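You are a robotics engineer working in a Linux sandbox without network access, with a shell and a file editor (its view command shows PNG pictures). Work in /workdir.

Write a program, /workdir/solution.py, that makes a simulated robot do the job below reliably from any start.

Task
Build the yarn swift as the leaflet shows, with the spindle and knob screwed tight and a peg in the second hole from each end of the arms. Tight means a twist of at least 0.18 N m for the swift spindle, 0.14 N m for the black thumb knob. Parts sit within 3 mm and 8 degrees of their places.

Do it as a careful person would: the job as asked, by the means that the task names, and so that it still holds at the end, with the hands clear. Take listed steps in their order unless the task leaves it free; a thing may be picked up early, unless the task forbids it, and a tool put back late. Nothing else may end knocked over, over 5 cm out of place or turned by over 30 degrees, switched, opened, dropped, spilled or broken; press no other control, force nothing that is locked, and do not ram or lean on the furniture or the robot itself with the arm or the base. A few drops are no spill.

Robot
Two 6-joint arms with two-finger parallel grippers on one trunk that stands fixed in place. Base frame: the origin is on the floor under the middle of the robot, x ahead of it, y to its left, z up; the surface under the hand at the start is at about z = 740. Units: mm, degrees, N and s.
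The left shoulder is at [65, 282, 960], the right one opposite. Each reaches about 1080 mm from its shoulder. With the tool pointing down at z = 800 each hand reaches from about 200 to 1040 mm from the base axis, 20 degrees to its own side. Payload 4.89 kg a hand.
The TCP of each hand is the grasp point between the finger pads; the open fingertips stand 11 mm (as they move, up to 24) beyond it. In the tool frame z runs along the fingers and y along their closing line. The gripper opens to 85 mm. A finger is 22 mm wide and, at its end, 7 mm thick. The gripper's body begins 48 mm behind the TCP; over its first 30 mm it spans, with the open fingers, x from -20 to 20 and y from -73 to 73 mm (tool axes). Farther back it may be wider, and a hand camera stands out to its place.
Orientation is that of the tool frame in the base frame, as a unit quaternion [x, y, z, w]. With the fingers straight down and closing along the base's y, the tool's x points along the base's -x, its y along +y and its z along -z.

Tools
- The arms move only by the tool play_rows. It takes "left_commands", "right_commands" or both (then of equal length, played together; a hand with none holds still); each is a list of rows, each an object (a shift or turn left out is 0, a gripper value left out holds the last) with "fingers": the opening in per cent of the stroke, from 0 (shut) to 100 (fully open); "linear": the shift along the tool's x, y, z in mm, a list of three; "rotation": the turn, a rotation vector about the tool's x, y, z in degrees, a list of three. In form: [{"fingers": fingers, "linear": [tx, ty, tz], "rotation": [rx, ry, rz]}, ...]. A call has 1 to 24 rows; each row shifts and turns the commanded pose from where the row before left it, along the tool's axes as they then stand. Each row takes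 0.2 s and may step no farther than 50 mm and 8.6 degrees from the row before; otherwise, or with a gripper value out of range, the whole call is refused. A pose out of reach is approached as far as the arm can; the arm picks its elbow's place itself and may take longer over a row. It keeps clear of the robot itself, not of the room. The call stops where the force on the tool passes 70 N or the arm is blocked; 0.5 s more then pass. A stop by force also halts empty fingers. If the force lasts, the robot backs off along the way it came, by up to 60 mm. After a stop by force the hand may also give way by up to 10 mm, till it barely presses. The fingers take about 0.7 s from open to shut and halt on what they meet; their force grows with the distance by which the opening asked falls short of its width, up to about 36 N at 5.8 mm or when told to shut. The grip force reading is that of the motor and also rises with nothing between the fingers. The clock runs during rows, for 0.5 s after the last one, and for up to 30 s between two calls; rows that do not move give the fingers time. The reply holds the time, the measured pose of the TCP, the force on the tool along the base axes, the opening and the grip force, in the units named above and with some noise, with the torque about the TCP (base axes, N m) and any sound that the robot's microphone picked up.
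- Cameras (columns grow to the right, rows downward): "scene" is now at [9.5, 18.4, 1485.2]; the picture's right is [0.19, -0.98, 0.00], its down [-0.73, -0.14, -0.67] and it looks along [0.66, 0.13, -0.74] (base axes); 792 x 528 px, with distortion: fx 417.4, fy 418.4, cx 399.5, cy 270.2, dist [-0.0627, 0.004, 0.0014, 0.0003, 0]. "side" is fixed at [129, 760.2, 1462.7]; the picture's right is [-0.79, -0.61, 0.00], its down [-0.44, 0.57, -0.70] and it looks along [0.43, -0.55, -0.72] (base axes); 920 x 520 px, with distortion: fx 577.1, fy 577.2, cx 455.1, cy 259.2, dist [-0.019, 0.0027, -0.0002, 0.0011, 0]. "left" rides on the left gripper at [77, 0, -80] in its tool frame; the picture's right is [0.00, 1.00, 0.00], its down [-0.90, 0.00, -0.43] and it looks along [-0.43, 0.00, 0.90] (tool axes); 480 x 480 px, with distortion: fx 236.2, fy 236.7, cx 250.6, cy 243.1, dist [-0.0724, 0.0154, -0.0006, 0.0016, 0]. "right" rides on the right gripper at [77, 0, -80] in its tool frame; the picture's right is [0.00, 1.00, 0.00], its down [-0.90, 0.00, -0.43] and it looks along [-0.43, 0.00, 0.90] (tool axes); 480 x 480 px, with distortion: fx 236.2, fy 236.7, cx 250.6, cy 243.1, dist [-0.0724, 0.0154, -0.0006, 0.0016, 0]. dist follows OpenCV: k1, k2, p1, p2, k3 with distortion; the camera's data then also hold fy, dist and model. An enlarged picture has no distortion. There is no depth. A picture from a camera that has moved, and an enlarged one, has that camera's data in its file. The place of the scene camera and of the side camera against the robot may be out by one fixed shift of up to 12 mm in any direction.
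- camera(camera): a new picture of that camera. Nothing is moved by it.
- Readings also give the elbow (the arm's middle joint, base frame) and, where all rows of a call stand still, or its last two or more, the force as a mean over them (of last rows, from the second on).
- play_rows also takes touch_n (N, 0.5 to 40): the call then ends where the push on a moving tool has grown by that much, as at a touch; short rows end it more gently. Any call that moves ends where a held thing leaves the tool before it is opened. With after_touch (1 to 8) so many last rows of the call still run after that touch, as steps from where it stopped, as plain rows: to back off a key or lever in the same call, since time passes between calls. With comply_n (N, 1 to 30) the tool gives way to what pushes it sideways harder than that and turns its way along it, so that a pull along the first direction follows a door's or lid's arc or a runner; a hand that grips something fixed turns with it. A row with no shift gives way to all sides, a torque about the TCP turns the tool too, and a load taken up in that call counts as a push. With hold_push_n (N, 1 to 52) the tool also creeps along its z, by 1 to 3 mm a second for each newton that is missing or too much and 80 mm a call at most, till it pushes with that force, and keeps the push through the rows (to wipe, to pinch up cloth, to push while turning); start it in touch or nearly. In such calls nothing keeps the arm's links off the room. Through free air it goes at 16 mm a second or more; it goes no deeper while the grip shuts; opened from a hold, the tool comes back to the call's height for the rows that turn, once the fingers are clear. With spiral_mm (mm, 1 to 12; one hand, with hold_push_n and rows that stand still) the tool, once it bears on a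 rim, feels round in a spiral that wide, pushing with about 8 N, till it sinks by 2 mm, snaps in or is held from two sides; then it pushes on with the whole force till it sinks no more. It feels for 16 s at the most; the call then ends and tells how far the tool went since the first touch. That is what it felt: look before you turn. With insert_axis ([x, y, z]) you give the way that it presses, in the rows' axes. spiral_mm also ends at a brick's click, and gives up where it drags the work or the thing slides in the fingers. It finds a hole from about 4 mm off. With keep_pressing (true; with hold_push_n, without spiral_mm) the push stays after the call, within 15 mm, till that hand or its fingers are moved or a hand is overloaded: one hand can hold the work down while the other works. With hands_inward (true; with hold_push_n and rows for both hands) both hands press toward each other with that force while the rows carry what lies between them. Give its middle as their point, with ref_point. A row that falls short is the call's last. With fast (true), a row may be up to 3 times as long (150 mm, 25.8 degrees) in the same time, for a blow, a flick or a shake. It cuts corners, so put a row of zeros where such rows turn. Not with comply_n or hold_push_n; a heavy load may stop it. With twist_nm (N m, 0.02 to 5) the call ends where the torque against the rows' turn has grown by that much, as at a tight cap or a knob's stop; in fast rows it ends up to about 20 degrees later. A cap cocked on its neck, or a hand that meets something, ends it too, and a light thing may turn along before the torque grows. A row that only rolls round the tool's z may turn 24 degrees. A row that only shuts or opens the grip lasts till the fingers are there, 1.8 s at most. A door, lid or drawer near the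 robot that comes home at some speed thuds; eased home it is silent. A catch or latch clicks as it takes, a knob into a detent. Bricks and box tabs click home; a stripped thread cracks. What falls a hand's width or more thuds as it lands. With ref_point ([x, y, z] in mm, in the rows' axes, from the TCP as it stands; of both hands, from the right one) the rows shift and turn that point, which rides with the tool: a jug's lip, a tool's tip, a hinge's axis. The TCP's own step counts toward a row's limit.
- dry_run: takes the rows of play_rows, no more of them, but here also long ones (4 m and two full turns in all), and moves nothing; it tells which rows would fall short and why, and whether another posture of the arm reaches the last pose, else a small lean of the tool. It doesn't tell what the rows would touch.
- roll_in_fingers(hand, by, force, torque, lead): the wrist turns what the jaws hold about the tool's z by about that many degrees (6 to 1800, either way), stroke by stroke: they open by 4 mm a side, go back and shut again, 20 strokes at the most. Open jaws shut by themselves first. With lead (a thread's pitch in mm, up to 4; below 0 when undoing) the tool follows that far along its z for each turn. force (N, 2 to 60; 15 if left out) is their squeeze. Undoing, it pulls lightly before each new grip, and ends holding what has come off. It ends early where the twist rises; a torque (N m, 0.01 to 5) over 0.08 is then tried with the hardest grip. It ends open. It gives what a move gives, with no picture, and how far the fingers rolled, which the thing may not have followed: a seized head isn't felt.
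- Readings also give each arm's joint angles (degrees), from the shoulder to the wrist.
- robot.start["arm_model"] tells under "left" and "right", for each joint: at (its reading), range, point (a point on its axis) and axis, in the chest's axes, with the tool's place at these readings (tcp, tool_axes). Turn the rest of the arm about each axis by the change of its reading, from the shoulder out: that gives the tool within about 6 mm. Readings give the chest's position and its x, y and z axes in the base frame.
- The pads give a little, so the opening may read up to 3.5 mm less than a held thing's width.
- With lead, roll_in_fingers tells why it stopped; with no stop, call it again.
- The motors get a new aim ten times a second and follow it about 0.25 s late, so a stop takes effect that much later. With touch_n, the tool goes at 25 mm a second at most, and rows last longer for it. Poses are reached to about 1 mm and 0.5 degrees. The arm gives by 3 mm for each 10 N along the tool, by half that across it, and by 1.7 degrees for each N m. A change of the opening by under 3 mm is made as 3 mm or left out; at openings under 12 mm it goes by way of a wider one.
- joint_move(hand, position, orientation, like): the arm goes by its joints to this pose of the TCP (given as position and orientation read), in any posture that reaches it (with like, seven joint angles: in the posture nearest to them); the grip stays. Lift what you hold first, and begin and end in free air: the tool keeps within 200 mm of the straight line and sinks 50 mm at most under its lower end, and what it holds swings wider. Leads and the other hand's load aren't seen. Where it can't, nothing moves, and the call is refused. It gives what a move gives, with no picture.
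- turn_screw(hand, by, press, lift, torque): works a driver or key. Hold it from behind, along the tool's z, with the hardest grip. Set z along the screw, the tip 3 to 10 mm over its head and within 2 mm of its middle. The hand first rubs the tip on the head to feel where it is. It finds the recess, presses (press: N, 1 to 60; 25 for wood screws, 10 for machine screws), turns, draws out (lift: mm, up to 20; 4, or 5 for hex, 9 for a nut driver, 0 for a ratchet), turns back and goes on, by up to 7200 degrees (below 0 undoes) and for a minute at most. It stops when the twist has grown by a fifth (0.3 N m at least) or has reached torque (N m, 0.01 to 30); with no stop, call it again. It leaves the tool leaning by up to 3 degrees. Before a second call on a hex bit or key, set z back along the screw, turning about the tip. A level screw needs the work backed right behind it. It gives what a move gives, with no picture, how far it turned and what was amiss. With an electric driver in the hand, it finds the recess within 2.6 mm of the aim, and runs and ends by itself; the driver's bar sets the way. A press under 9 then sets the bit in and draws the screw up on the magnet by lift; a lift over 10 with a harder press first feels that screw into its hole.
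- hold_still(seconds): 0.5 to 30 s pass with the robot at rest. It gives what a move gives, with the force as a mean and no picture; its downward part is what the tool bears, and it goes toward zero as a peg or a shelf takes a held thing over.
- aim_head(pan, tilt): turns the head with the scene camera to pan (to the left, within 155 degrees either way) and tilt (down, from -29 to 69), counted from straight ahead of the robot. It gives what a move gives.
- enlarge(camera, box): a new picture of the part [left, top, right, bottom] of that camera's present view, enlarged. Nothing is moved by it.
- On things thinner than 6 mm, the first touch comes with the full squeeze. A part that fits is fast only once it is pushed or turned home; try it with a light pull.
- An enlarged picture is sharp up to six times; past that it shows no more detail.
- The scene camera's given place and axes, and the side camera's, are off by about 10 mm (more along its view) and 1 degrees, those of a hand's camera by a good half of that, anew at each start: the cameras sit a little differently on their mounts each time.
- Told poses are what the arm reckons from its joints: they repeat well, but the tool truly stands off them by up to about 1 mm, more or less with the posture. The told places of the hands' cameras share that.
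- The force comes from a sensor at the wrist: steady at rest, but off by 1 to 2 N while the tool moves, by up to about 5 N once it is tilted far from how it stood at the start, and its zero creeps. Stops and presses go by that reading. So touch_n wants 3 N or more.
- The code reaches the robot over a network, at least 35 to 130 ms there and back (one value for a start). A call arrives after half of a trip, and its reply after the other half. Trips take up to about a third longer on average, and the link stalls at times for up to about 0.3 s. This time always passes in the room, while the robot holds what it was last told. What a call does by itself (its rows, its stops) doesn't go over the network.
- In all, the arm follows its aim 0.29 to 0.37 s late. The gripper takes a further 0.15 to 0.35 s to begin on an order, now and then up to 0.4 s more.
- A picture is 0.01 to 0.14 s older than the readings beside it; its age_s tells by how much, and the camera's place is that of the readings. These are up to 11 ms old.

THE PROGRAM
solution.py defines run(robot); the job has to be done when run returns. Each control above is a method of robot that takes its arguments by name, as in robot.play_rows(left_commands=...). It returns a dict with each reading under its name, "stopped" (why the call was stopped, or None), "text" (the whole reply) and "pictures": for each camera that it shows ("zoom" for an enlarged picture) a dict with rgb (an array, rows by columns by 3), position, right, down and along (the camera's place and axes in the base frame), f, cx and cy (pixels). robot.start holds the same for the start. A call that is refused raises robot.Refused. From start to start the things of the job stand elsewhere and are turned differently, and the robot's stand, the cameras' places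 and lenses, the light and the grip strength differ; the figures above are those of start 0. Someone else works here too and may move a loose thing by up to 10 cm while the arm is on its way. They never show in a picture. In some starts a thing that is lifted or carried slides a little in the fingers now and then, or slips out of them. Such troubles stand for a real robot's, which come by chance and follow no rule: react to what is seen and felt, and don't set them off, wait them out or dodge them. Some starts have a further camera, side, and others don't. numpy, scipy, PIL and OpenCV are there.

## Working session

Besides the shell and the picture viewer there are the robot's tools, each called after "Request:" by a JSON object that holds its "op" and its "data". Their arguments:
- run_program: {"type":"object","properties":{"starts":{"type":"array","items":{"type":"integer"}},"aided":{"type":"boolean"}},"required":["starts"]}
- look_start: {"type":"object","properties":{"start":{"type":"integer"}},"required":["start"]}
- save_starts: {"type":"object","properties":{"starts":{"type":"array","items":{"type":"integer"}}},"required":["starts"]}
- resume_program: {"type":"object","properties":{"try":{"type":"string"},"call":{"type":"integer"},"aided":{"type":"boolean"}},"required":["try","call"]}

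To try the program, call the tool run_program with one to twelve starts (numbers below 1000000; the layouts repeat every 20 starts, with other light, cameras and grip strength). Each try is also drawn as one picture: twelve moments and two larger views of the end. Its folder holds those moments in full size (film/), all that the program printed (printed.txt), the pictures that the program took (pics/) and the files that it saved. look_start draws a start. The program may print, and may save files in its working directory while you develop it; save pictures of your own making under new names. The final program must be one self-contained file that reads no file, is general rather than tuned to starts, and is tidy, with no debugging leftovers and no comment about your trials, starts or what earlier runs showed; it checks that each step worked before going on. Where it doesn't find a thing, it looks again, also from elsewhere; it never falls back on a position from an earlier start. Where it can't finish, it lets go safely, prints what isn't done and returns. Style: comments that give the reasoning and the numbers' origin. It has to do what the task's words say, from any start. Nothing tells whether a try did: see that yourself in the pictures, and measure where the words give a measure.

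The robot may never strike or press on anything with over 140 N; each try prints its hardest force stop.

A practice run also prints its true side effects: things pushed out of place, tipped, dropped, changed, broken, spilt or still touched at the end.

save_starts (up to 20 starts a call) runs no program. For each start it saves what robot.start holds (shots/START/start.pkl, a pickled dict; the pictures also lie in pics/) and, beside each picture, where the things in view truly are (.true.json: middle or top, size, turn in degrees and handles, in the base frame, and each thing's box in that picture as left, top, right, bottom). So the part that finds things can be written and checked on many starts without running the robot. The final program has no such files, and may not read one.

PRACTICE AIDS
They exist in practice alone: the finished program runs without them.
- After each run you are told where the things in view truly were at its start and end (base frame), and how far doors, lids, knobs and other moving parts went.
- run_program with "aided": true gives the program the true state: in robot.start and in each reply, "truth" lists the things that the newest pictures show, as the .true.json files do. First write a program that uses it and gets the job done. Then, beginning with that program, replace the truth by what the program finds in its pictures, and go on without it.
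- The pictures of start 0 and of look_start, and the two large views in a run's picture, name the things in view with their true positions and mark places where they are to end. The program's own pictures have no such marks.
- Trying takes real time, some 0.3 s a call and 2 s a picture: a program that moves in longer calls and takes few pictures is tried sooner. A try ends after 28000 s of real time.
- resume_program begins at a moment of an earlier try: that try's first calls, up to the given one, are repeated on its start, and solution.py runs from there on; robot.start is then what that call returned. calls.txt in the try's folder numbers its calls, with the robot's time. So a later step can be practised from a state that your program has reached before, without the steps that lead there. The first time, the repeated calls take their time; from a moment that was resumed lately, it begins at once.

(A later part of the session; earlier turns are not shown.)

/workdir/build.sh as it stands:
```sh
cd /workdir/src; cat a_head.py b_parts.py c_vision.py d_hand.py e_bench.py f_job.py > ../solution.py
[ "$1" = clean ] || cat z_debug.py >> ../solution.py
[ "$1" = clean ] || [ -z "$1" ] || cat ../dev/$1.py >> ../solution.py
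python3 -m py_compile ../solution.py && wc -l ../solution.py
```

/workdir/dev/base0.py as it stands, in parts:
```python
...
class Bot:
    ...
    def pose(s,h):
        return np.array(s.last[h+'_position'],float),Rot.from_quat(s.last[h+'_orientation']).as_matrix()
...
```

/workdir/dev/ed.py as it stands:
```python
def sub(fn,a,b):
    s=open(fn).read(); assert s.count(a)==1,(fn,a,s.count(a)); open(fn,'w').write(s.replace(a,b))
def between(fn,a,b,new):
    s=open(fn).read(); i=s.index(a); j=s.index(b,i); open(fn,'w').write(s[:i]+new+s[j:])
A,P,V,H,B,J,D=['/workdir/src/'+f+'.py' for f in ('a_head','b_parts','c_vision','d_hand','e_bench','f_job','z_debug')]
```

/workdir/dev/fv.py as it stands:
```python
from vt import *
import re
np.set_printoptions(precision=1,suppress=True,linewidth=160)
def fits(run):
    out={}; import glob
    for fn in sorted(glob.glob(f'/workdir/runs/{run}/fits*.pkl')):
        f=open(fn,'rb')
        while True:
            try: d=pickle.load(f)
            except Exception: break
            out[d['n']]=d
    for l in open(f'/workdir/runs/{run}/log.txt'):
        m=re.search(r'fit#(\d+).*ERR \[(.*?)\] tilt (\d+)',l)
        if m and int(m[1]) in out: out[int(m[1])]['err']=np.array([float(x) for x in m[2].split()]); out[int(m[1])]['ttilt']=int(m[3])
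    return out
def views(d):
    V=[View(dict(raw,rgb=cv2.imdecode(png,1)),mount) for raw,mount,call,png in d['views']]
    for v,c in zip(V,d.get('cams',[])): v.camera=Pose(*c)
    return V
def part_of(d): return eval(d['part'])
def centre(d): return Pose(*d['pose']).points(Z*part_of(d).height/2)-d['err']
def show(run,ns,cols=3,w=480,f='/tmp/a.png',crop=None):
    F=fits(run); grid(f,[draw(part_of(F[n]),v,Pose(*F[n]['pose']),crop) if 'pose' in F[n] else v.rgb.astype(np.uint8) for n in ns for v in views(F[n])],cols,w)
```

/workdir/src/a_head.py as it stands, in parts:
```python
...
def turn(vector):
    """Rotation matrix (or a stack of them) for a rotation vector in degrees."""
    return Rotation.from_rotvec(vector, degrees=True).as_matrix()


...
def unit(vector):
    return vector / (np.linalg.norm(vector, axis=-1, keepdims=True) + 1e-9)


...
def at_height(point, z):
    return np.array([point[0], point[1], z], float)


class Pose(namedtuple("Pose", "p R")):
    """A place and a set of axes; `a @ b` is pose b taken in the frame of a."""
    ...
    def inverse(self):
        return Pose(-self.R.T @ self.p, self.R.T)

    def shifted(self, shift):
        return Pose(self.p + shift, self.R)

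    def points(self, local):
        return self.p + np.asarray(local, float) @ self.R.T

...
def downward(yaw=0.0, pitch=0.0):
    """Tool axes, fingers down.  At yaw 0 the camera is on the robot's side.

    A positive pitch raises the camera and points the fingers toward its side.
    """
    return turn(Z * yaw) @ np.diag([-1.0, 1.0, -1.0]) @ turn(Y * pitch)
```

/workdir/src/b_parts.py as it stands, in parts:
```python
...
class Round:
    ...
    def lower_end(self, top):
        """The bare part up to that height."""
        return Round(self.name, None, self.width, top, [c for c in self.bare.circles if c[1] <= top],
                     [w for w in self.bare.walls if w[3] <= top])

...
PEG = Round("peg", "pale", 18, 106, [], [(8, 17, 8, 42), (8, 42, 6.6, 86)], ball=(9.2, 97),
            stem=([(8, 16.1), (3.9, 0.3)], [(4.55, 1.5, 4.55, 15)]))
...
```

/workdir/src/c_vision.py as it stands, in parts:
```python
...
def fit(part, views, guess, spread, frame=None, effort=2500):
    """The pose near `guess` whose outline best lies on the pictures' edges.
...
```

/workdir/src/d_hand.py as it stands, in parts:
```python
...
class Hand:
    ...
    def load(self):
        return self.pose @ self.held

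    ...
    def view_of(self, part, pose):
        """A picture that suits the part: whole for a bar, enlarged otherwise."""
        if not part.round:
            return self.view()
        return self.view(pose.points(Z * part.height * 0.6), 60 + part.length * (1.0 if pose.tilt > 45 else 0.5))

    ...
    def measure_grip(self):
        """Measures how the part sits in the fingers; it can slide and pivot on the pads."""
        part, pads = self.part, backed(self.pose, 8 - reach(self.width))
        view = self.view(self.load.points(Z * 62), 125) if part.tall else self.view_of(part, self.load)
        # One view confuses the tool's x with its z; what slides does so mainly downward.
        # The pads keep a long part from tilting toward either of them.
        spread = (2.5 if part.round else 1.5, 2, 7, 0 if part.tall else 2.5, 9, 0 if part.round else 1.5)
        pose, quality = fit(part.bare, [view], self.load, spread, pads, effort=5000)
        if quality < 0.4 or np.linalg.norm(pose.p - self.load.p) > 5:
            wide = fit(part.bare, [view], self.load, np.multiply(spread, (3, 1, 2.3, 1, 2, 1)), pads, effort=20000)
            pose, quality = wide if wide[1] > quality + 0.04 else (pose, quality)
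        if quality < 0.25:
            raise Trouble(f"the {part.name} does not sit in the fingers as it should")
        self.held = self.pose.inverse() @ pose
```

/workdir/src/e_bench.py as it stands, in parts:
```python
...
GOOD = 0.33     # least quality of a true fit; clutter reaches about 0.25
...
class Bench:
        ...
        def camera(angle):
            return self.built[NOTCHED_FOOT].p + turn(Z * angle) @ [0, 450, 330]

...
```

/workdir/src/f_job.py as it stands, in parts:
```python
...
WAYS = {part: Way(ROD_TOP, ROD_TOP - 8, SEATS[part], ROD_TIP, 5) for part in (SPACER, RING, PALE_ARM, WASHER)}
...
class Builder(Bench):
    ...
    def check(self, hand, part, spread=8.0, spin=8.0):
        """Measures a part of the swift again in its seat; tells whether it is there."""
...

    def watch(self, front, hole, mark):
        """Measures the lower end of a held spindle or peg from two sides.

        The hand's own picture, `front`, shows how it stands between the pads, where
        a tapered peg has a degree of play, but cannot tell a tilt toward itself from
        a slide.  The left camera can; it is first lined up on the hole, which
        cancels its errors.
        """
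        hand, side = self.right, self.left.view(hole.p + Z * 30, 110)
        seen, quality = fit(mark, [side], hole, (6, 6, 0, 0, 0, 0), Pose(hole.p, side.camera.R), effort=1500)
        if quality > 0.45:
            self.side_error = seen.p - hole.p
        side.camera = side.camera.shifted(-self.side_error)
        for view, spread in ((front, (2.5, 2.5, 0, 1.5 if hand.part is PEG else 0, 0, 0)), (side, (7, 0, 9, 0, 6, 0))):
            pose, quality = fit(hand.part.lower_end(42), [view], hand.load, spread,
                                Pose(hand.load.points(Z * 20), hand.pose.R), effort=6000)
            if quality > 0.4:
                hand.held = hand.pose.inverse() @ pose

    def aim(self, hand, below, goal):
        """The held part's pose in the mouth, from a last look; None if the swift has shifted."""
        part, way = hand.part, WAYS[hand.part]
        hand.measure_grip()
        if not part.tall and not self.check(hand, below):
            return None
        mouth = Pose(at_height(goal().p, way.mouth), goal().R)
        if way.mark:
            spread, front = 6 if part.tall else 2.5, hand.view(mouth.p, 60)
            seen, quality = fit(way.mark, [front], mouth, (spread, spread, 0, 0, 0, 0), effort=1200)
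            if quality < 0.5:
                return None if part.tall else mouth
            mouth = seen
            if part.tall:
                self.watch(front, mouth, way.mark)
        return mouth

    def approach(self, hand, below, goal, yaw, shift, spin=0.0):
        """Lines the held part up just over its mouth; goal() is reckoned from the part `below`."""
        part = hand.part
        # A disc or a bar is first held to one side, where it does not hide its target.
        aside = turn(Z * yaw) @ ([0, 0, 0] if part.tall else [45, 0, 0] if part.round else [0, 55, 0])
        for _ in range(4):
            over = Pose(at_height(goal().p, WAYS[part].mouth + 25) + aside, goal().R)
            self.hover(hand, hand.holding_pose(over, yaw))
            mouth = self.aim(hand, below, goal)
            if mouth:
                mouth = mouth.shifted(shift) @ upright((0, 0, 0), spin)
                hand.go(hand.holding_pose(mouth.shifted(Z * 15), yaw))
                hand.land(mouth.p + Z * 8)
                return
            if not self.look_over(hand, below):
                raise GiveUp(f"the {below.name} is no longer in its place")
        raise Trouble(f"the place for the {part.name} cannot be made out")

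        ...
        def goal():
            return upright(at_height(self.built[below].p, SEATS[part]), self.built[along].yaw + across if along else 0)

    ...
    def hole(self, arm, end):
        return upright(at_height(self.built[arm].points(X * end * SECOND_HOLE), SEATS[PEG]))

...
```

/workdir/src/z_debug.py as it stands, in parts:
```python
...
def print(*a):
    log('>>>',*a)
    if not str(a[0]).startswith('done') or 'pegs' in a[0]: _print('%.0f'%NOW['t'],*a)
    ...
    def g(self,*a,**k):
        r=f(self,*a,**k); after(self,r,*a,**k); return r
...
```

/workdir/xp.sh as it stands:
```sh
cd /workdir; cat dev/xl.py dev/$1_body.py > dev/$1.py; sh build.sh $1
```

Request:
{"op": "resume_program", "data": {"try": "023_start4", "call": 887, "aided": true}}

```text
start 4: the program crashed; ended at 1450 s after 209 calls; force stops 0; side effects: swift peg0 is still touched; picture: runs/036_start4/film.png
truly, at the start (base frame, mm): notched swift foot middle [577.0, 71.0, 752.0], turned -180.0 degrees; swift cross foot middle [508.0, 221.0, 758.0], turned -15.0 degrees; wooden spacer middle [471.0, -400.0, 757.0], turned 170.0 degrees; nylon bearing ring middle [390.0, -301.0, 750.0], turned 23.0 degrees; brass washer middle [517.0, -267.0, 750.0], turned 63.0 degrees; pale swift arm middle [549.0, 375.0, 755.0], turned -15.0 degrees; dark swift arm middle [529.0, 298.0, 755.0], turned -15.0 degrees; yarn peg middle [651.0, -277.0, 800.0], turned -99.0 degrees; yarn peg middle [639.0, -351.0, 800.0], turned -99.0 degrees; yarn peg middle [626.0, -425.0, 800.0], turned -99.0 degrees; yarn peg middle [547.0, -412.0, 800.0], turned -99.0 degrees; swift spindle middle [572.0, -264.0, 801.0], turned -99.0 degrees; black thumb knob middle [389.0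, -401.0, 756.0], turned -137.0 degrees; parts board middle [525.0, -332.0, 754.0], turned -99.0 degrees; leaflet middle [865.0, 72.0, 873.0], turned -83.0 degrees; parts board middle [529.0, 298.0, 743.0], turned -105.0 degrees
truly, at the end (base frame, mm): notched swift foot middle [575.0, -8.0, 752.0], turned -147.0 degrees; swift cross foot middle [575.0, -8.0, 752.0], turned -56.0 degrees; wooden spacer middle [575.0, -8.0, 791.0], turned 161.0 degrees; brass washer middle [574.0, -9.0, 833.0], turned 60.0 degrees; pale swift arm middle [574.0, -8.0, 820.0], turned 33.0 degrees; dark swift arm middle [574.0, -9.0, 820.0], turned -58.0 degrees; yarn peg middle [617.0, -8.0, 922.0], turned -104.0 degrees; yarn peg middle [506.0, 100.0, 866.0], turned -103.0 degrees; yarn peg middle [466.0, -77.0, 866.0], turned -102.0 degrees; yarn peg middle [642.0, -116.0, 866.0], turned -102.0 degrees; swift spindle middle [575.0, -8.0, 796.0], turned -125.0 degrees; black thumb knob middle [575.0, -8.0, 849.0], turned -114.0 degrees; leaflet middle [865.0, 72.0, 873.0], turned -83.0 degrees; parts board middle [529.0, 298.0, 743.0], turned -105.0 degrees; parts board middle [525.0, -332.0, 754.0], turned -99.0 degrees
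1431 the peg catches in its hole; trying again
Traceback (most recent call last):
  File "solution.py", line 1878, in run
    try: _run(Counted(robot))
         ~~~~^^^^^^^^^^^^^^^^
  File "solution.py", line 2004, in _run
    b.insert_peg(arm,end,0.0); brief('HELD'); b.let_go(R); log('IN',b.peg_is_in(arm,end)); b.left.view(); brief('AFTER')
    ~~~~~~~~~~~~^^^^^^^^^^^^^
  File "solution.py", line 1431, in insert_peg
    self.approach(hand, arm, lambda: self.hole(arm, end), yaw, self.built[arm].R @ X * end * outward)
    ~~~~~~~~~~~~~^^^^^^^^^^^^^^^^^^^^^^^^^^^^^^^^^^^^^^^^^^^^^^^^^^^^^^^^^^^^^^^^^^^^^^^^^^^^^^^^^^^^
  File "solution.py", line 1393, in approach
    raise Trouble(f"the place for the {part.name} cannot be made out")
<run_path>.Trouble: the place for the peg cannot be made out
```

```bash
cd /workdir && cut -c1-175 runs/036_start4/log.txt | grep -v -E 'held|Traceback|File|~~~' | sed -E 's/ +/ /g' | head -110
```

```text
1267.2 c10 fit#1 check dark arm q 0.40 [574.7 -7.8 811. ] tilt 0.0 yaw -57.7 d [-0.3 0.2 0. ] | ERR [-0.3 0.2 0. ] tilt 0 dyaw 0.3
1267.2 c12 fit#2 check dark arm q 0.41 [574.4 -7.9 811. ] tilt 0.0 yaw -57.7 d [-0.4 -0.1 0. ] | ERR [-0.6 0.1 0. ] tilt 0 dyaw 0.3
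1267.2 c13 fit#3 check pale arm q 0.42 [574.7 -8. 811. ] tilt 0.0 yaw 32.5 d [ 0.3 -0.1 0. ] | ERR [-0.3 -0. 0. ] tilt 0 dyaw 0.5
1271.3 c15 fit#4 peg_is_in peg q 0.88 [682.3 60.6 813.7] tilt 0.2 yaw 0.1 d [-0.3 -0.2 0.7] | ERR [-1.6 -0.4 0.7] tilt 0
1273.9 c18 fit#5 peg_is_in peg q 0.83 [464.7 -77.7 813.7] tilt 0.1 yaw 0.0 d [-2. -0.8 0.7] | ERR [-2.2 -1.6 0.7] tilt 0
1276.5 c21 fit#6 peg_is_in peg q 0.82 [ 640.9 -116.5 814. ] tilt 0.1 yaw 0.1 d [-2.2 -0.4 1. ] | ERR [-2. -0.5 1. ] tilt 0
1276.5 c22 fit#7 peg_is_in peg q 0.69 [504.3 100. 813.5] tilt 0.2 yaw 0.1 d [-2. -0.2 0.5] | ERR [-2.4 -1. 0.5] tilt 0
1276.5 c22 grasp right peg [682.6 60.8 813. ] tilt 0.0 yaw 0.0 tool yaw -0 lean 0 open 33.5 clear 31.0
1281.8 c25 fit#8 pick peg q 0.70 [684.5 61.5 813. ] tilt 0.0 yaw 0.0 d [1.9 0.6 0. ] | ERR [0.5 0.5 0. ] tilt 0
1289.5 c29 shut w 15.1 [684.5 61.1 882.6]
1292.0 c32 fit#9 measure_grip peg q 0.48 [681.5 60.8 854. ] tilt 0.5 yaw 0.0 d [-0.8 0.3 0.5] | ERR [-0.1 -0.2 1. ] tilt 0
1292.0 c33 fit#10 aim peg hole q 0.82 [683.4 61.1 829. ] tilt 0.0 yaw 0.0 d [0.8 0.3 0. ] | ERR [-0.1 1.3]
1292.0 c34 fit#11 watch peg hole q 0.67 [681.2 60.9 829.5] tilt 0.0 yaw 0.0 d [-2.2 -0.2 0.5] | ERR [-2.4 1.1]
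1292.0 c34 fit#12 watch peg q 0.53 [681.5 61. 854. ] tilt 0.5 yaw 0.0 d [ 0. 0.2 -0. ] | ERR [-0.1 -0.1 1. ] tilt 0
1292.0 c34 fit#13 watch peg q 0.72 [682.1 61. 853.2] tilt 0.2 yaw 0.0 d [ 0.5 -0. -0.8] | ERR [ 0.2 -0.1 0.2] tilt 0
1296.5 c37 land off [0.1 0.2 0. ]
1296.5 c38 fit#14 neighbour peg hole q 0.67 [709.2 78.4 829.7] tilt 0.0 yaw 32.5 d [1. 0. 0.2] | ERR [25.6 18.6]
1298.0 c39 lower 825.5 off [-0. 0.1 0.2] [-0.1 1. -1.7]
1298.0 c40 fit#15 neighbour peg hole q 0.67 [709.1 78.4 829.5] tilt 0.0 yaw 32.5 d [-0.1 -0. -0.2] | ERR [25.6 18.6]
1299.4 c41 lower 818.0 off [0.3 0.2 0.2] [-0.7 1.2 -1.7]
1299.4 c42 fit#16 neighbour peg hole q 0.68 [709.1 78.4 829.4] tilt 0.0 yaw 32.5 d [-0. -0. -0.2] | ERR [25.6 18.6]
1300.5 c43 lower 814.0 off [ 0.2 0.2 -0.4] [ 0.3 1.3 -1.6]
1300.5 c44 fit#17 neighbour peg hole q 0.66 [709.1 78.4 829.4] tilt 0.0 yaw 32.5 d [-0. -0. -0.3] | ERR [25.6 18.6]
1300.5 c44 HELD pale t0 y32 dark t0 y-58 | [683, 61, 867] t0 [507, 101, 866] t0 [467, -76, 866] t0 [642, -116, 866] t0
1303.6 c47 fit#18 peg_is_in peg q 0.87 [681. 60.6 813.8] tilt 0.2 yaw 0.1 d [ 0.6 -0.1 0.3] | ERR [-1.8 -0.4 0.8] tilt 0
1303.6 c47 IN True
1303.6 c48 AFTER pale t0 y32 dark t0 y-58 | [683, 61, 866] t0 [507, 101, 866] t0 [467, -76, 866] t0 [643, -116, 866] t0
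1306.2 c51 fit#19 check dark arm q 0.41 [574.5 -7.7 811. ] tilt 0.0 yaw -57.7 d [-0.2 0.3 0. ] | ERR [-0.5 0.3 0. ] tilt 0 dyaw 0.3
1306.2 c53 fit#20 check dark arm q 0.40 [574.4 -7.7 811. ] tilt 0.0 yaw -57.7 d [-0.1 0. 0. ] | ERR [-0.6 0.3 0. ] tilt 0 dyaw 0.3
1306.2 c54 fit#21 check pale arm q 0.43 [574.7 -7.9 811. ] tilt 0.0 yaw 32.5 d [ 0.3 -0.2 0. ] | ERR [-0.3 0.1 0. ] tilt 0 dyaw 0.5
1306.2 c54 grasp right peg [466.8 -76.7 813. ] tilt 0.0 yaw 0.0 tool yaw -0 lean 0 open 33.5 clear 31.0
1309.7 c57 fit#22 pick peg q 0.74 [467.5 -76.1 813. ] tilt 0.0 yaw 0.0 d [0.7 0.6 0. ] | ERR [ 0.5 -0.1 0. ] tilt 0
1317.8 c61 shut w 15.5 [467.8 -75.8 883.2]
1322.5 c66 fit#23 measure_grip peg q 0.46 [466.3 -77.1 854.6] tilt 0.5 yaw 0.6 d [-0.8 0.2 0.6] | ERR [0.6 0.2 0.6] tilt 1
1322.5 c67 fit#24 aim peg hole q 0.68 [467.2 -75.8 829. ] tilt 0.0 yaw 0.0 d [0.4 0.9 0. ] | ERR [ 0.8 -0. ]
1322.5 c68 fit#25 watch peg hole q 0.62 [464.6 -76.7 829.2] tilt 0.0 yaw 0.0 d [-2.7 -0.8 0.2] | ERR [-1.9 -0.8]
1322.5 c68 fit#26 watch peg q 0.62 [466.3 -77.4 854.6] tilt 0.6 yaw 0.6 d [ 0. -0.3 0. ] | ERR [0.6 0.1 0.6] tilt 1
1322.5 c68 fit#27 watch peg q 0.69 [467. -77.4 853.9] tilt 0.6 yaw 0.6 d [ 0.7 -0. -0.8] | ERR [ 1.1 0.1 -0.1] tilt 1
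1326.9 c71 land off [ 0.2 0.2 -0. ]
1326.9 c72 fit#28 neighbour peg hole q 0.59 [492.8 -59.6 829. ] tilt 0.0 yaw 32.5 d [ 0.8 0.2 -0.2] | ERR [26.4 16.3]
1328.4 c73 lower 825.5 off [ 0.1 0.1 -0.1] [ 0. 1.1 -1.6]
1328.4 c74 fit#29 neighbour peg hole q 0.57 [492.7 -59.6 829.1] tilt 0.0 yaw 32.5 d [-0.1 -0. 0.1] | ERR [26.3 16.2]
1329.7 c75 lower 818.0 off [0.1 0.1 0.5] [-0.5 0.8 -1.6]
1329.7 c76 fit#30 neighbour peg hole q 0.60 [492.8 -59.6 829.1] tilt 0.0 yaw 32.5 d [-0. -0. 0.1] | ERR [26.3 16.3]
1331.1 c77 lower 814.0 off [ 0.1 0.1 -0.1] [ 0. 1.2 -1.8]
1331.1 c78 fit#31 neighbour peg hole q 0.59 [492.8 -59.6 829.1] tilt 0.0 yaw 32.5 d [-0.1 -0. 0.1] | ERR [26.3 16.3]
1331.1 c78 HELD pale t0 y32 dark t0 y-58 | [683, 61, 866] t0 [507, 101, 866] t0 [467, -76, 867] t0 [643, -116, 866] t0
1334.2 c81 fit#32 peg_is_in peg q 0.83 [464.7 -77.6 813.7] tilt 0.1 yaw 0.0 d [ 0.6 -0. 0.5] | ERR [-2.2 -1.6 0.7] tilt 0
1334.2 c81 IN True
1334.2 c82 AFTER pale t0 y32 dark t0 y-58 | [683, 61, 866] t0 [507, 101, 866] t0 [467, -76, 866] t0 [643, -116, 866] t0
1336.2 c84 fit#33 check dark arm q 0.42 [574.3 -7.7 811. ] tilt 0.0 yaw -57.6 d [-0.5 0.2 0. ] | ERR [-0.7 0.3 0. ] tilt 0 dyaw 0.4
1336.2 c86 fit#34 check dark arm q 0.41 [574.3 -7.4 811. ] tilt 0.0 yaw -57.7 d [0.1 0.4 0. ] | ERR [-0.7 0.6 0. ] tilt 0 dyaw 0.3
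1336.2 c87 fit#35 check pale arm q 0.42 [574.6 -7.7 811. ] tilt 0.0 yaw 32.6 d [ 0.3 -0.3 0. ] | ERR [-0.4 0.3 0. ] tilt 0 dyaw 0.6
1336.2 c87 grasp right peg [ 643.1 -115.8 813. ] tilt 0.0 yaw 0.0 tool yaw -0 lean 0 open 33.5 clear 31.0
1340.4 c91 fit#36 pick peg q 0.89 [ 643.7 -116.1 813. ] tilt 0.0 yaw 0.0 d [ 0.6 -0.3 0. ] | ERR [ 0.7 -0.1 0. ] tilt 0
1349.2 c96 shut w 15.5 [ 643.8 -116.1 883.2]
1353.8 c101 fit#37 measure_grip peg q 0.58 [ 642.6 -115.3 854.6] tilt 0.5 yaw -0.6 d [-0.7 0.4 0.1] | ERR [ 1.1 -0.2 0.6] tilt 0
1353.8 c102 fit#38 aim peg hole q 0.54 [ 643.1 -115.9 829. ] tilt 0.0 yaw 0.0 d [ 0. -0.1 0. ] | ERR [0.3 0.6]
1353.8 c103 fit#39 watch peg hole q 0.43 [ 640.5 -116.1 829.4] tilt 0.0 yaw 0.0 d [-2.6 -0.2 0.4] | ERR [-2.4 0.5]
1353.8 c103 fit#40 watch peg q 0.72 [ 642.4 -115.8 854.6] tilt 1.0 yaw -0.6 d [-0.2 -0.5 0. ] | ERR [ 0.9 -0.1 0.6] tilt 0
1353.8 c103 fit#41 watch peg q 0.68 [ 643.3 -115.8 854.5] tilt 0.8 yaw -0.6 d [ 0.9 -0. -0.1] | ERR [ 1.5 -0.1 0.5] tilt 0
1363.5 c111 land off [ 0.7 0.3 -0.3]
1363.5 c112 fit#42 neighbour peg hole q 0.50 [623. -88.8 829.2] tilt 0.0 yaw -57.7 d [ 0.2 0. -0. ] | ERR [-19.9 27.8]
1365.0 c113 lower 825.5 off [0.7 0.4 0.1] [-0.8 0.8 -1.6]
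1365.0 c114 fit#43 neighbour peg hole q 0.51 [623.1 -88.7 829.3] tilt 0.0 yaw -57.7 d [0.2 0. 0.2] | ERR [-19.7 27.8]
1366.3 c115 lower 818.0 off [0.8 0.3 1. ] [-0.4 0.7 -2.1]
1366.3 c116 fit#44 neighbour peg hole q 0.52 [622.9 -88.8 829.3] tilt 0.0 yaw -57.7 d [-0. -0. 0.2] | ERR [-19.9 27.8]
1367.6 c117 lower 814.0 off [ 0.6 0.4 -1.1] [-0.1 0.6 -1.9]
1367.6 c118 fit#45 neighbour peg hole q 0.52 [622.9 -88.8 829.3] tilt 0.0 yaw -57.7 d [-0. -0. 0.2] | ERR [-19.9 27.8]
1367.6 c118 HELD pale t0 y32 dark t0 y-58 | [683, 61, 866] t0 [507, 101, 866] t0 [467, -76, 866] t0 [642, -116, 866] t0
1370.6 c121 fit#46 peg_is_in peg q 0.81 [ 640.9 -116.8 813.8] tilt 0.1 yaw 0.0 d [ 0.5 -0.2 0.6] | ERR [-2. -0.8 0.8] tilt 0
1370.6 c121 IN True
1370.6 c122 AFTER pale t0 y32 dark t0 y-58 | [683, 61, 866] t0 [507, 101, 866] t0 [467, -76, 866] t0 [643, -116, 866] t0
1372.2 c124 fit#47 check dark arm q 0.42 [574.4 -7.8 811. ] tilt 0.0 yaw -57.7 d [-0.2 -0.1 0. ] | ERR [-0.6 0.2 0. ] tilt 0 dyaw 0.3
1372.2 c126 fit#48 check dark arm q 0.41 [574.6 -8. 811. ] tilt 0.0 yaw -57.7 d [ 0.1 -0.1 0. ] | ERR [-0.4 0. 0. ] tilt 0 dyaw 0.3
1372.2 c127 fit#49 check pale arm q 0.41 [574.8 -7.9 811. ] tilt 0.0 yaw 32.5 d [0.2 0. 0. ] | ERR [-0.2 0.1 0. ] tilt 0 dyaw 0.5
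1372.2 c127 grasp right peg [506.4 100.3 813. ] tilt 0.0 yaw 0.0 tool yaw -0 lean 0 open 33.5 clear 31.0
1375.6 c130 fit#50 pick peg q 0.84 [507.7 101.5 813. ] tilt 0.0 yaw 0.0 d [1.3 1.2 0. ] | ERR [0.7 0.5 0. ] tilt 0
1384.3 c135 shut w 15.5 [507.6 101.5 883.1]
1386.7 c138 fit#51 measure_grip peg q 0.45 [506.1 100.3 854.4] tilt 0.4 yaw -0.0 d [-0.4 0.4 0.5] | ERR [1.3 0.6 0.4] tilt 1
1386.7 c139 fit#52 aim peg hole q 0.73 [507.1 101.2 829. ] tilt 0.0 yaw 0.0 d [0.7 1. 0. ] | ERR [-0.1 0.7]
1386.7 c140 fit#53 watch peg hole q 0.71 [505.5 101. 829.5] tilt 0.0 yaw 0.0 d [-1.6 -0.2 0.5] | ERR [-1.7 0.5]
1386.7 c140 fit#54 watch peg q 0.67 [505.5 99.6 854.4] tilt 0.9 yaw -0.0 d [-0.6 -0.7 0. ] | ERR [0.7 0.4 0.4] tilt 1
1386.7 c140 fit#55 watch peg q 0.55 [505.8 99.6 853.7] tilt 0.9 yaw -0.0 d [ 0.4 -0. -0.7] | ERR [ 1. 0.4 -0.3] tilt 1
1396.5 c148 land off [-0. -0.4 0.2]
1396.5 c149 fit#56 neighbour peg hole q 0.72 [487.9 128. 828.7] tilt 0.0 yaw -57.7 d [ 0.7 0. -0.7] | ERR [-19.3 27.4]
1398.1 c150 lower 825.5 off [-0. -0.3 -0.7] [-0.9 1. -1.4]
1398.1 c151 fit#57 neighbour peg hole q 0.71 [487.7 128. 828.7] tilt 0.0 yaw -57.7 d [-0.1 -0. -0.1] | ERR [-19.4 27.4]
1399.6 c152 lower 818.0 off [ 0.1 -0.2 0.4] [-0.5 1. -1.7]
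1399.6 c153 fit#58 neighbour peg hole q 0.71 [487.7 128. 828.8] tilt 0.0 yaw -57.7 d [-0.1 -0. 0.1] | ERR [-19.4 27.4]
1400.9 c154 lower 814.0 off [-0.1 -0.2 -0.4] [-0.3 0.9 -2. ]
1400.9 c155 fit#59 neighbour peg hole q 0.70 [487.8 128. 828.9] tilt 0.0 yaw -57.7 d [-0. -0. 0.1] | ERR [-19.3 27.4]
1400.9 c155 HELD pale t0 y32 dark t0 y-58 | [683, 61, 866] t0 [507, 101, 867] t0 [467, -76, 866] t0 [643, -116, 866] t0
1404.2 c158 fit#60 peg_is_in peg q 0.69 [504.8 100.1 813.4] tilt 0.2 yaw 0.1 d [ 0.1 0. -0.1] | ERR [-2. -0.9 0.4] tilt 0
1404.2 c158 IN True
1404.2 c159 AFTER pale t0 y32 dark t0 y-58 | [683, 61, 866] t0 [507, 101, 866] t0 [467, -76, 866] t0 [643, -116, 866] t0
1406.0 c161 fit#61 check dark arm q 0.41 [574.5 -7.8 811. ] tilt 0.0 yaw -57.7 d [-0.3 0.1 0. ] | ERR [-0.5 0.2 0. ] tilt 0 dyaw 0.3
1406.0 c163 fit#62 check dark arm q 0.42 [574.3 -7.8 811. ] tilt 0.0 yaw -57.7 d [-0.2 -0. 0. ] | ERR [-0.7 0.2 0. ] tilt 0 dyaw 0.3
1406.0 c164 fit#63 check pale arm q 0.43 [574.6 -7.9 811. ] tilt 0.0 yaw 32.6 d [ 0.3 -0. 0. ] | ERR [-0.4 0.1 0. ] tilt 0 dyaw 0.6
1406.0 c164 grasp right peg [682.5 61.1 813. ] tilt 0.0 yaw 0.0 tool yaw -0 lean 0 open 33.5 clear 31.0
1410.3 c168 fit#64 pick peg q 0.72 [684.1 61.2 813. ] tilt 0.0 yaw 0.0 d [1.6 0.2 0. ] | ERR [1.1 0.2 0. ] tilt 0
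1418.9 c173 shut w 15.5 [684.3 61.6 882.8]
1421.3 c176 fit#65 measure_grip peg q 0.38 [681.7 61.4 853.3] tilt 1.8 yaw 0.6 d [-0.7 -0.3 -0.5] | ERR [ 1.3 0. -0.7] tilt 0
1421.3 c176 fit#66 measure_grip peg q 0.47 [698.7 60.2 861.4] tilt 14.4 yaw 0.5 d [16.3 -1.6 7.6] | ERR [ 3.5 -1.3 5.7] tilt 0
1421.3 c177 fit#67 aim peg hole q 0.82 [683.3 61.4 829. ] tilt 0.0 yaw 0.0 d [0.8 0.3 0. ] | ERR [ 0.9 -0.3]
1421.3 c178 fit#68 watch peg hole q 0.67 [681.3 61.3 829.3] tilt 0.0 yaw 0.0 d [-1.9 -0.1 0.3] | ERR [-1. -0.4]
1421.3 c178 fit#69 watch peg q 0.04 [698. 59.3 861.4] tilt 14.4 yaw 0.5 d [-0.7 -0.8 -0. ] | ERR [ 2.8 -2. 5.7] tilt 0
1421.3 c178 fit#70 watch peg q 0.14 [696.3 60.1 869.3] tilt 11.7 yaw 0.5 d [-2.4 -0.1 8. ] | ERR [ 3.6 -1.4 14.2] tilt 0
1427.8 c182 land off [-0. -0.1 0.1]
1427.8 c183 fit#71 neighbour peg hole q 0.67 [709.4 78.7 829.2] tilt 0.0 yaw 32.6 d [ 1. 0. -0.1] | ERR [27.1 17. ]
```

```bash
cd /workdir/dev && cat > w12.py <<'EOF'
from fv import *
import sys
rng=np.random.default_rng(1); bad=0; Q=[]; T=time.time()
for run in ['022_start3','022_start11','023_start0','023_start2','023_start4','023_start6','023_start8','023_start9']:
  F=fits(run)
  for name,most in (('SPINDLE',2),('PEG',6)):
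    k=0
    for n,d in F.items():
        if d['who']=='watch' and d['part']==name+'.lower_end(42)' and 'ttilt' in d:
            k+=1
            if k>most: break
            end=eval(name).lower_end(42); front=views(F[n-2])[0]; side=views(d)[0]; pose=Pose(*d['pose']); Rt=d['frame'][1]
            y=Rt[:,1]; a=unit(pose.axis-y*(y@pose.axis)); g=Pose(pose.p,turn(np.degrees(np.cross(pose.axis,a)))@pose.R)
            res=[]
            for s in (0,1):
                pads=g.points(Z*55); Tn=turn(y*s*rng.choice([-8,8])); p=Pose(pads+Tn@(g.p-pads)-Z*7*s,Tn@g.R); qs=[]
                for V,spread,level,effort in (([side],(4,0,12,0,13,0),55,12000),([front],(2.5,2.5,0,1.5*(name=='PEG'),0,0),20,3000),([side],(2,0,2,0,2,0),20,1500)):
                    p,q=fit(end,V,p,spread,Pose(p.points(Z*level),Rt),effort=effort); qs.append(q)
                res.append(p); Q.append(qs)
            dd=np.linalg.norm(res[0].p-res[1].p)
            if dd>0.2 or min(qs)<0.5 or name=='SPINDLE': print(run[4:],n,name,'t',d['ttilt'],(Rt.T@res[0].axis)[:2]*57.3,(Rt.T@res[1].axis)[:2]*57.3,'d %.2f'%dd,np.round(qs,2).tolist())
print(np.round(np.min(Q,0),2).tolist(),np.round(np.median(Q,0),2).tolist(),(time.time()-T)/len(Q))
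EOF
python3 w12.py
```

```text
start3 24 SPINDLE t 0 [ 0.2 -0. ] [ 0.2 -0. ] d 0.00 [0.57, 0.49, 0.57]
start11 27 SPINDLE t 0 [-2.1  0. ] [-2.  0.] d 0.06 [0.51, 0.63, 0.51]
start0 25 SPINDLE t 0 [-1.5 -0. ] [-1.6 -0. ] d 0.03 [0.58, 0.55, 0.58]
start2 27 SPINDLE t 0 [-0.2 -0. ] [-0.2 -0. ] d 0.02 [0.62, 0.57, 0.62]
start4 26 SPINDLE t 0 [-1.1 -0. ] [-1.1 -0. ] d 0.02 [0.55, 0.55, 0.55]
start6 25 SPINDLE t 0 [ 0.3 -0. ] [ 0.3 -0. ] d 0.05 [0.6, 0.46, 0.6]
start8 31 SPINDLE t 0 [-0.6 -0. ] [-0.6 -0. ] d 0.01 [0.59, 0.58, 0.59]
start8 36 SPINDLE t 1 [-0.2 -0. ] [-0.2 -0. ] d 0.00 [0.59, 0.53, 0.59]
start9 27 SPINDLE t 0 [-0.3 -0. ] [-0.3 -0. ] d 0.01 [0.59, 0.57, 0.59]
[0.51, 0.46, 0.51] [0.73, 0.67, 0.73] 0.4560560248114846
```

```bash
cd /workdir && for k in "aim peg hole" "watch peg hole" "aim foot's hole" "watch foot's hole" "aim rod's tip" "check dark arm" "check pale arm" "check brass washer" "check spindle" "check thumb knob" "check nylon ring" "check spacer" "check cross foot" "check notched foot"; do echo "$k:" $(grep -h "$k q" runs/02[23]_*/log.txt runs/017*/log.txt | sed -E 's/.* q ([0-9.]+) .*/\1/' | sort | awk '{a[NR]=$1} END{for(i=1;i<=12&&i<=NR;i++) printf "%s ",a[i]; print "med",a[int(NR/2)+1],"n",NR}'); done; for k in "cross foot" "notched foot" "pale arm" "dark arm" spacer "nylon ring" "brass washer" "thumb knob"; do echo "grip $k:"; grep -h "measure_grip $k q" runs/02[23]_*/log.txt | sed -E 's/.* q ([0-9.]+) .*\] tilt ([0-9.]+) yaw.*ERR (\[.*\]) tilt ([0-9]+).*/\1 \2\/\4 \3/' | sed -E 's/ +/ /g' | tr '\n' ';'; echo; done
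```

```text
aim peg hole: 0.03 0.05 0.10 0.12 0.14 0.15 0.15 0.15 0.15 0.15 0.16 0.17 med 0.78 n 223
watch peg hole: 0.25 0.25 0.26 0.29 0.36 0.36 0.45 0.46 0.46 0.47 0.49 0.49 med 0.68 n 209
aim foot's hole: 0.69 0.71 0.72 0.73 0.75 0.75 0.75 0.76 0.76 0.76 0.76 0.77 med 0.76 n 14
watch foot's hole: 0.52 0.52 0.61 0.63 0.63 0.63 0.63 0.63 0.64 0.66 0.67 0.69 med 0.63 n 14
aim rod's tip: 0.38 0.42 0.47 0.47 0.48 0.49 0.49 0.49 0.49 0.49 0.50 0.50 med 0.57 n 68
check dark arm: 0.12 0.13 0.16 0.21 0.22 0.22 0.25 0.26 0.28 0.29 0.30 0.38 med 0.56 n 57
check pale arm: 0.09 0.11 0.13 0.13 0.14 0.16 0.16 0.20 0.23 0.28 0.28 0.31 med 0.52 n 64
check brass washer: 0.49 0.49 0.49 0.50 0.50 0.52 0.54 0.55 0.55 0.56 med 0.52 n 10
check spindle: 0.63 0.63 0.64 0.64 0.64 0.65 0.66 0.66 0.66 0.67 0.67 0.67 med 0.69 n 28
check thumb knob: 0.56 0.56 0.56 0.57 0.57 0.57 0.59 0.60 0.60 0.62 med 0.57 n 10
check nylon ring: 0.25 0.26 0.38 0.47 0.51 0.52 0.52 0.52 0.53 0.55 0.56 0.58 med 0.52 n 12
check spacer: 0.48 0.49 0.50 0.50 0.50 0.51 0.51 0.51 0.51 0.52 0.52 med 0.51 n 11
check cross foot: med n 0
check notched foot: 0.54 0.55 0.59 0.60 0.61 0.62 0.62 0.62 0.63 0.63 0.63 0.65 med 0.62 n 14
grip cross foot:
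0.65 0.9/1 [-1.4 0. -0.6];0.60 3.8/5 [-0.4 0.7 -0.4];0.65 0.9/0 [ 0.6 -0.6 -0.2];0.72 0.4/0 [-1.3 1.9 0.1];0.72 0.2/0 [-0.3 -0.1 0.1];0.70 0.2/0 [-0.4 -0.3 0.2];0.55 1.6/0 [-0.8 -0.4 -1.6];0.53 0.4/2 [-0.4 0.3 -1.2];0.68 0.6/0 [-0.9 0.5 -0.5];0.62 0.7/0 [-0.7 -0.3 -1. ];0.68 0.1/0 [-0.5 0.3 -0.1];
grip notched foot:
0.76 0.5/0 [-0.1 0.9 -0.5];0.82 0.4/1 [0.2 0. 0.1];0.76 0.3/0 [-0.5 -0.2 0. ];0.80 0.1/0 [0.7 1.5 0.8];0.68 0.2/0 [-1.6 -0.2 -0.3];0.76 0.4/0 [-0.7 1.2 -0. ];0.73 0.7/0 [-0.7 -1.2 -0.5];0.76 0.2/0 [-0.1 -0.5 1. ];
grip pale arm:
0.59 3.4/3 [-0.5 1.5 0.4];0.61 0.4/0 [ 0.1 -0.4 1. ];0.55 0.3/0 [-0.2 -0.2 0.7];0.62 0.4/0 [-0.9 0.9 0.1];0.52 0.2/0 [-0.2 0.1 0.3];0.55 0.7/0 [-0.3 1.4 0. ];0.52 1.2/3 [-0.6 -0.7 -0.1];0.58 0.4/1 [0. 0.9 0.1];
grip dark arm:
0.48 0.6/0 [-0.7 0.9 0.1];0.56 0.4/0 [-0.3 -0.3 0.4];0.55 0.7/0 [-0.8 1.4 -1. ];0.56 0.1/0 [-0.2 -0.5 -0.1];0.50 2.9/3 [-0.6 0.2 0.4];0.47 3.8/4 [-0.7 0.5 0.1];0.49 0.2/0 [-0.7 0.5 0.3];0.56 0.4/0 [-0.3 0.2 -0.8];0.56 0.2/0 [ 0. 0.9 -0.5];
grip spacer:
0.60 0.1/0 [ 0.6 -0.1 0.8];0.64 2.8/0 [ 0.1 -0.1 1.4];0.61 0.4/0 [-0.4 0.6 1.7];0.66 3.3/0 [0.4 0.3 0.5];0.58 0.2/0 [-0. 0.5 1.5];0.61 0.9/0 [-0.5 -0.8 1.7];0.62 0.7/1 [-0.4 0.4 0.5];0.52 3.8/0 [ 0.1 -0.2 -0.3];
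grip nylon ring:
0.65 0.6/0 [ 1.1 -0.3 -0. ];0.58 0.8/0 [ 1. -0.3 0.4];0.59 0.4/1 [ 0.9 -0.5 0.7];0.65 1.0/0 [-0.4 0.3 0.4];0.57 0.4/0 [0.1 1.2 0.2];0.57 0.7/0 [1.1 0.3 0.8];0.65 0.8/0 [-0.7 -0.1 0.4];0.65 0.5/0 [ 0.7 0.3 -0.3];0.59 0.7/1 [-0. -0.4 0.3];
grip brass washer:
0.57 1.4/1 [ 1.7 -0.5 -0.5];0.60 0.6/1 [ 0.7 -0.5 -0.6];0.57 1.0/1 [0.1 1.3 0.3];0.58 0.2/2 [0.2 1.1 0.9];0.57 0.4/0 [ 0. 1.1 -0.6];0.60 0.7/1 [0.6 0.3 0.2];0.58 1.5/0 [ 0.3 0.5 -0. ];0.58 1.6/0 [ 0.6 0.1 -0.3];0.58 1.7/0 [-0.2 -0.1 -0.3];
grip thumb knob:
0.45 0.7/0 [ 0.6 0.5 -1.1];0.43 0.6/0 [-0.1 -0.3 -0.6];0.44 1.1/0 [ 0. -0.6 0.6];0.48 0.3/1 [-0.8 0.6 -0.6];0.45 0.4/1 [0.4 0.1 0.2];0.42 0.8/0 [ 0.3 1.2 -0.3];0.45 0.7/0 [-0.5 0.2 -0.5];0.46 0.8/1 [-0.3 0.1 -0.7];
```

```bash
cd /workdir/dev && python3 - <<'EOF'
from ed import *
between(J,"    def watch(self, front","    def approach(self",'''    def watch(self, front, hole, mark):
        """Measures the lower end of a held spindle or peg from two sides; tells whether it could.

        The hand's own picture, `front`, shows how it stands between the pads, where
        a tapered peg has a degree of play, but cannot tell a tilt toward itself from
        a slide.  The left camera can; it is first lined up on the hole, which
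        cancels its errors.
        """
        hand, side = self.right, self.left.view(hole.p + Z * 30, 110)
        seen, quality = fit(mark, [side], hole, (7, 7, 0, 0, 0, 0), Pose(hole.p, side.camera.R), effort=2000)
        if quality > GOOD:
            self.side_error = seen.p - hole.p
        side.camera = side.camera.shifted(-self.side_error)
        pose, play = hand.load, 1.5 if hand.part is PEG else 0
        # The first fit allows for a slide and a pivot on the pads, 55 mm up the part.
        for view, spread, pivot, effort in ((side, (4, 0, 12, 0, 13, 0), 55, 15000),
                                            (front, (3, 3, 0, play, 0, 0), 20, 3000),
                                            (side, (3.5, 0, 2, 0, 2, 0), 20, 2000)):
            pose, quality = fit(hand.part.lower_end(42), [view], pose, spread,
                                Pose(pose.points(Z * pivot), hand.pose.R), effort)
            if quality < GOOD:
                return False
        hand.held = hand.pose.inverse() @ pose
        return True

    def aim(self, hand, below, goal):
        """The held part's pose in the mouth, from a last look; None if that shows something amiss."""
        part, way = hand.part, WAYS[hand.part]
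        if not part.tall:
            hand.measure_grip()
            if not self.check(hand, below):
                return None
        mouth = Pose(at_height(goal().p, way.mouth), goal().R)
        if not way.mark:
            return mouth
        spread, front = 6 if part.tall else 2.5, hand.view(mouth.p, 60)
        seen, quality = fit(way.mark, [front], mouth, (spread, spread, 0, 0, 0, 0), effort=1200)
        if part.tall:
            return seen if quality > 0.4 and self.watch(front, seen, way.mark) else None
        return seen if quality > 0.4 else mouth

''')
sub(H,"""        view = self.view(self.load.points(Z * 62), 125) if part.tall else self.view_of(part, self.load)
        # One view confuses the tool's x with its z; what slides does so mainly downward.
        # The pads keep a long part from tilting toward either of them.
        spread = (2.5 if part.round else 1.5, 2, 7, 0 if part.tall else 2.5, 9, 0 if part.round else 1.5)
        pose, quality = fit(part.bare, [view]""","""        view = self.view_of(part, self.load)
        # One view confuses the tool's x with its z; what slides does so mainly downward.
        spread = (2.5 if part.round else 1.5, 2, 7, 2.5, 9, 0 if part.round else 1.5)
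        pose, quality = fit(part, [view]""")
sub(H,"wide = fit(part.bare, [view]","wide = fit(part, [view]")
sub(H,"Measures how the part sits in the fingers;","Measures how a bar or disc sits in the fingers;")
EOF
cd ..; sh xp.sh q3
```

```text
2012 ../solution.py
```

Request:
{"op": "resume_program", "data": {"try": "023_start4", "call": 887, "aided": true}}

```text
start 4: the program ran to its end; ended at 1776 s after 557 calls; force stops 0; side effects: none; picture: runs/037_start4/film.png
truly, at the start (base frame, mm): notched swift foot middle [577.0, 71.0, 752.0], turned -180.0 degrees; swift cross foot middle [508.0, 221.0, 758.0], turned -15.0 degrees; wooden spacer middle [471.0, -400.0, 757.0], turned 170.0 degrees; nylon bearing ring middle [390.0, -301.0, 750.0], turned 23.0 degrees; brass washer middle [517.0, -267.0, 750.0], turned 63.0 degrees; pale swift arm middle [549.0, 375.0, 755.0], turned -15.0 degrees; dark swift arm middle [529.0, 298.0, 755.0], turned -15.0 degrees; yarn peg middle [651.0, -277.0, 800.0], turned -99.0 degrees; yarn peg middle [639.0, -351.0, 800.0], turned -99.0 degrees; yarn peg middle [626.0, -425.0, 800.0], turned -99.0 degrees; yarn peg middle [547.0, -412.0, 800.0], turned -99.0 degrees; swift spindle middle [572.0, -264.0, 801.0], turned -99.0 degrees; black thumb knob middle [389.0, -401.0, 756.0], turned -137.0 degrees; parts board middle [525.0, -332.0, 754.0], turned -99.0 degrees; leaflet middle [865.0, 72.0, 873.0], turned -83.0 degrees; parts board middle [529.0, 298.0, 743.0], turned -105.0 degrees
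truly, at the end (base frame, mm): notched swift foot middle [570.0, -6.0, 752.0], turned -146.0 degrees; swift cross foot middle [570.0, -6.0, 752.0], turned -55.0 degrees; wooden spacer middle [570.0, -7.0, 791.0], turned 162.0 degrees; brass washer middle [570.0, -7.0, 834.0], turned 101.0 degrees; pale swift arm middle [569.0, -6.0, 820.0], turned 57.0 degrees; dark swift arm middle [570.0, -7.0, 820.0], turned -34.0 degrees; yarn peg middle [703.0, 213.0, 749.0], turned -54.0 degrees; yarn peg middle [448.0, 26.0, 749.0], turned -64.0 degrees; yarn peg middle [525.0, -58.0, 837.0], turned -36.0 degrees; yarn peg middle [682.0, -79.0, 869.0], turned -117.0 degrees; swift spindle middle [570.0, -6.0, 796.0], turned -124.0 degrees; black thumb knob middle [570.0, -6.0, 849.0], turned -112.0 degrees; leaflet middle [865.0, 72.0, 873.0], turned -83.0 degrees; parts board middle [529.0, 298.0, 743.0], turned -105.0 degrees; parts board middle [525.0, -332.0, 754.0], turned -99.0 degrees
1632 the peg catches in its hole; trying again
```

```bash
cd /workdir && grep -E 'land off|HELD|>>>|STOP|real|shut w 3' runs/037_start4/log.txt | sed -E 's/ +/ /g' | cut -c1-140; grep neighbour runs/037_start4/log.txt | sed -E 's/.* q ([0-9.]+) .* d \[.* ([-0-9.]+) *\] \|.*/\2/' | xargs -n 16
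```

```text
1297.6 c36 land off [-0.1 -0.1 -0.9]
1301.5 c43 HELD pale t0 y32 dark t0 y-58 | [683, 61, 867] t0 [507, 101, 866] t0 [467, -76, 866] t0 [642, -116, 866] t0
1328.9 c71 land off [0.2 0.1 0.2]
1333.0 c78 HELD pale t0 y32 dark t0 y-58 | [683, 61, 866] t0 [507, 101, 866] t0 [466, -76, 867] t0 [642, -116, 866] t0
1357.7 c103 land off [0.1 0.1 0.2]
1361.7 c110 HELD pale t0 y32 dark t0 y-58 | [683, 61, 866] t0 [507, 101, 866] t0 [466, -76, 866] t0 [642, -117, 867] t0
1384.2 c133 land off [-0.2 0.2 0.2]
1388.5 c140 HELD pale t0 y32 dark t0 y-58 | [683, 61, 866] t0 [508, 101, 867] t0 [466, -76, 866] t0 [642, -117, 866] t0
1413.0 c165 land off [ 0.1 -0. 0.7]
1417.0 c172 HELD pale t0 y32 dark t0 y-58 | [683, 61, 867] t0 [508, 101, 866] t0 [466, -76, 866] t0 [642, -117, 866] t0
1445.0 c200 land off [ 0.1 -0. 0.3]
1449.0 c207 HELD pale t0 y32 dark t0 y-58 | [684, 61, 866] t0 [508, 101, 866] t0 [466, -76, 868] t0 [642, -117, 866] t0
1476.5 c234 land off [ 0.1 -0. -0.4]
1480.5 c241 HELD pale t0 y32 dark t0 y-58 | [684, 60, 866] t0 [508, 101, 866] t0 [466, -76, 866] t0 [642, -117, 868] t0
1505.6 c265 land off [-0.1 0.1 -0.4]
1509.8 c272 HELD pale t0 y32 dark t0 y-58 | [683, 61, 866] t0 [507, 101, 867] t1 [466, -76, 866] t0 [643, -117, 866] t0
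1525.9 c290 shut w 34.0 [604.1 -54.1 838.8]
1566.4 c324 land off [-0.1 0.5 0.2]
1570.3 c331 HELD pale t0 y45 dark t0 y-43 | [665, 84, 867] t1 [482, 80, 866] t0 [485, -100, 866] t0 [668, -96, 866] t0
1595.4 c356 land off [-0.1 0.1 -0.2]
1599.6 c363 HELD pale t0 y45 dark t0 y-43 | [665, 83, 866] t0 [482, 80, 866] t0 [484, -99, 867] t0 [668, -96, 866] t0
1628.6 c392 land off [-0.2 0.1 0.1]
1631.5 c396 >>> the peg catches in its hole; trying again
1640.7 c405 land off [-0.2 0.1 0.5]
1644.7 c412 HELD pale t0 y45 dark t0 y-43 | [665, 84, 866] t0 [482, 81, 866] t0 [484, -99, 866] t0 [667, -96, 867] t0
1669.3 c437 land off [-0. 0.2 -0.2]
1673.2 c444 HELD pale t0 y45 dark t0 y-43 | [665, 84, 866] t0 [482, 80, 867] t0 [485, -99, 866] t0 [668, -96, 866] t0
1704.0 c475 land off [-0.2 -0.4 0.1]
1707.9 c482 HELD pale t0 y45 dark t0 y-44 | [665, 83, 867] t0 [482, 80, 866] t0 [484, -99, 866] t0 [667, -97, 866] t0
1736.8 c511 land off [-0.1 0.1 0.7]
1741.0 c518 HELD pale t0 y45 dark t0 y-44 | [666, 83, 866] t0 [483, 80, 866] t0 [484, -99, 868] t0 [667, -97, 866] t0
1768.4 c546 land off [-0.2 0.1 0.2]
1772.4 c553 HELD pale t1 y45 dark t0 y-45 | [667, 82, 867] t2 [448, 26, 749] t89 [481, -102, 867] t6 [667, -97, 867] t1
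1775.4 c557 real 778.6549651622772 cpu 53.49348628
0.2 0. 0.1 0. -0.4 -0. -0.1 -0. -0.5 0. 0.3 0.2 -0.7 -0. -0. -0.2
-0. 0.1 -0.1 0. -0.6 -0.1 0.1 0.1 0.2 0.2 0.2 0.2 -0.2 -0. -0.1 -0.2
-0.1 0. -0.1 -0. -0.7 -0.1 -0.1 -0.2 -0.3 -0.8 -0.5 0.2 0.2 0.5 -0.9 0.1
0.1 0.1 0.1 -0. -0.1 0.1 -0.8 -0.1 -0.1 -0.1 -0.5 -0.4 2.4 0.3
```

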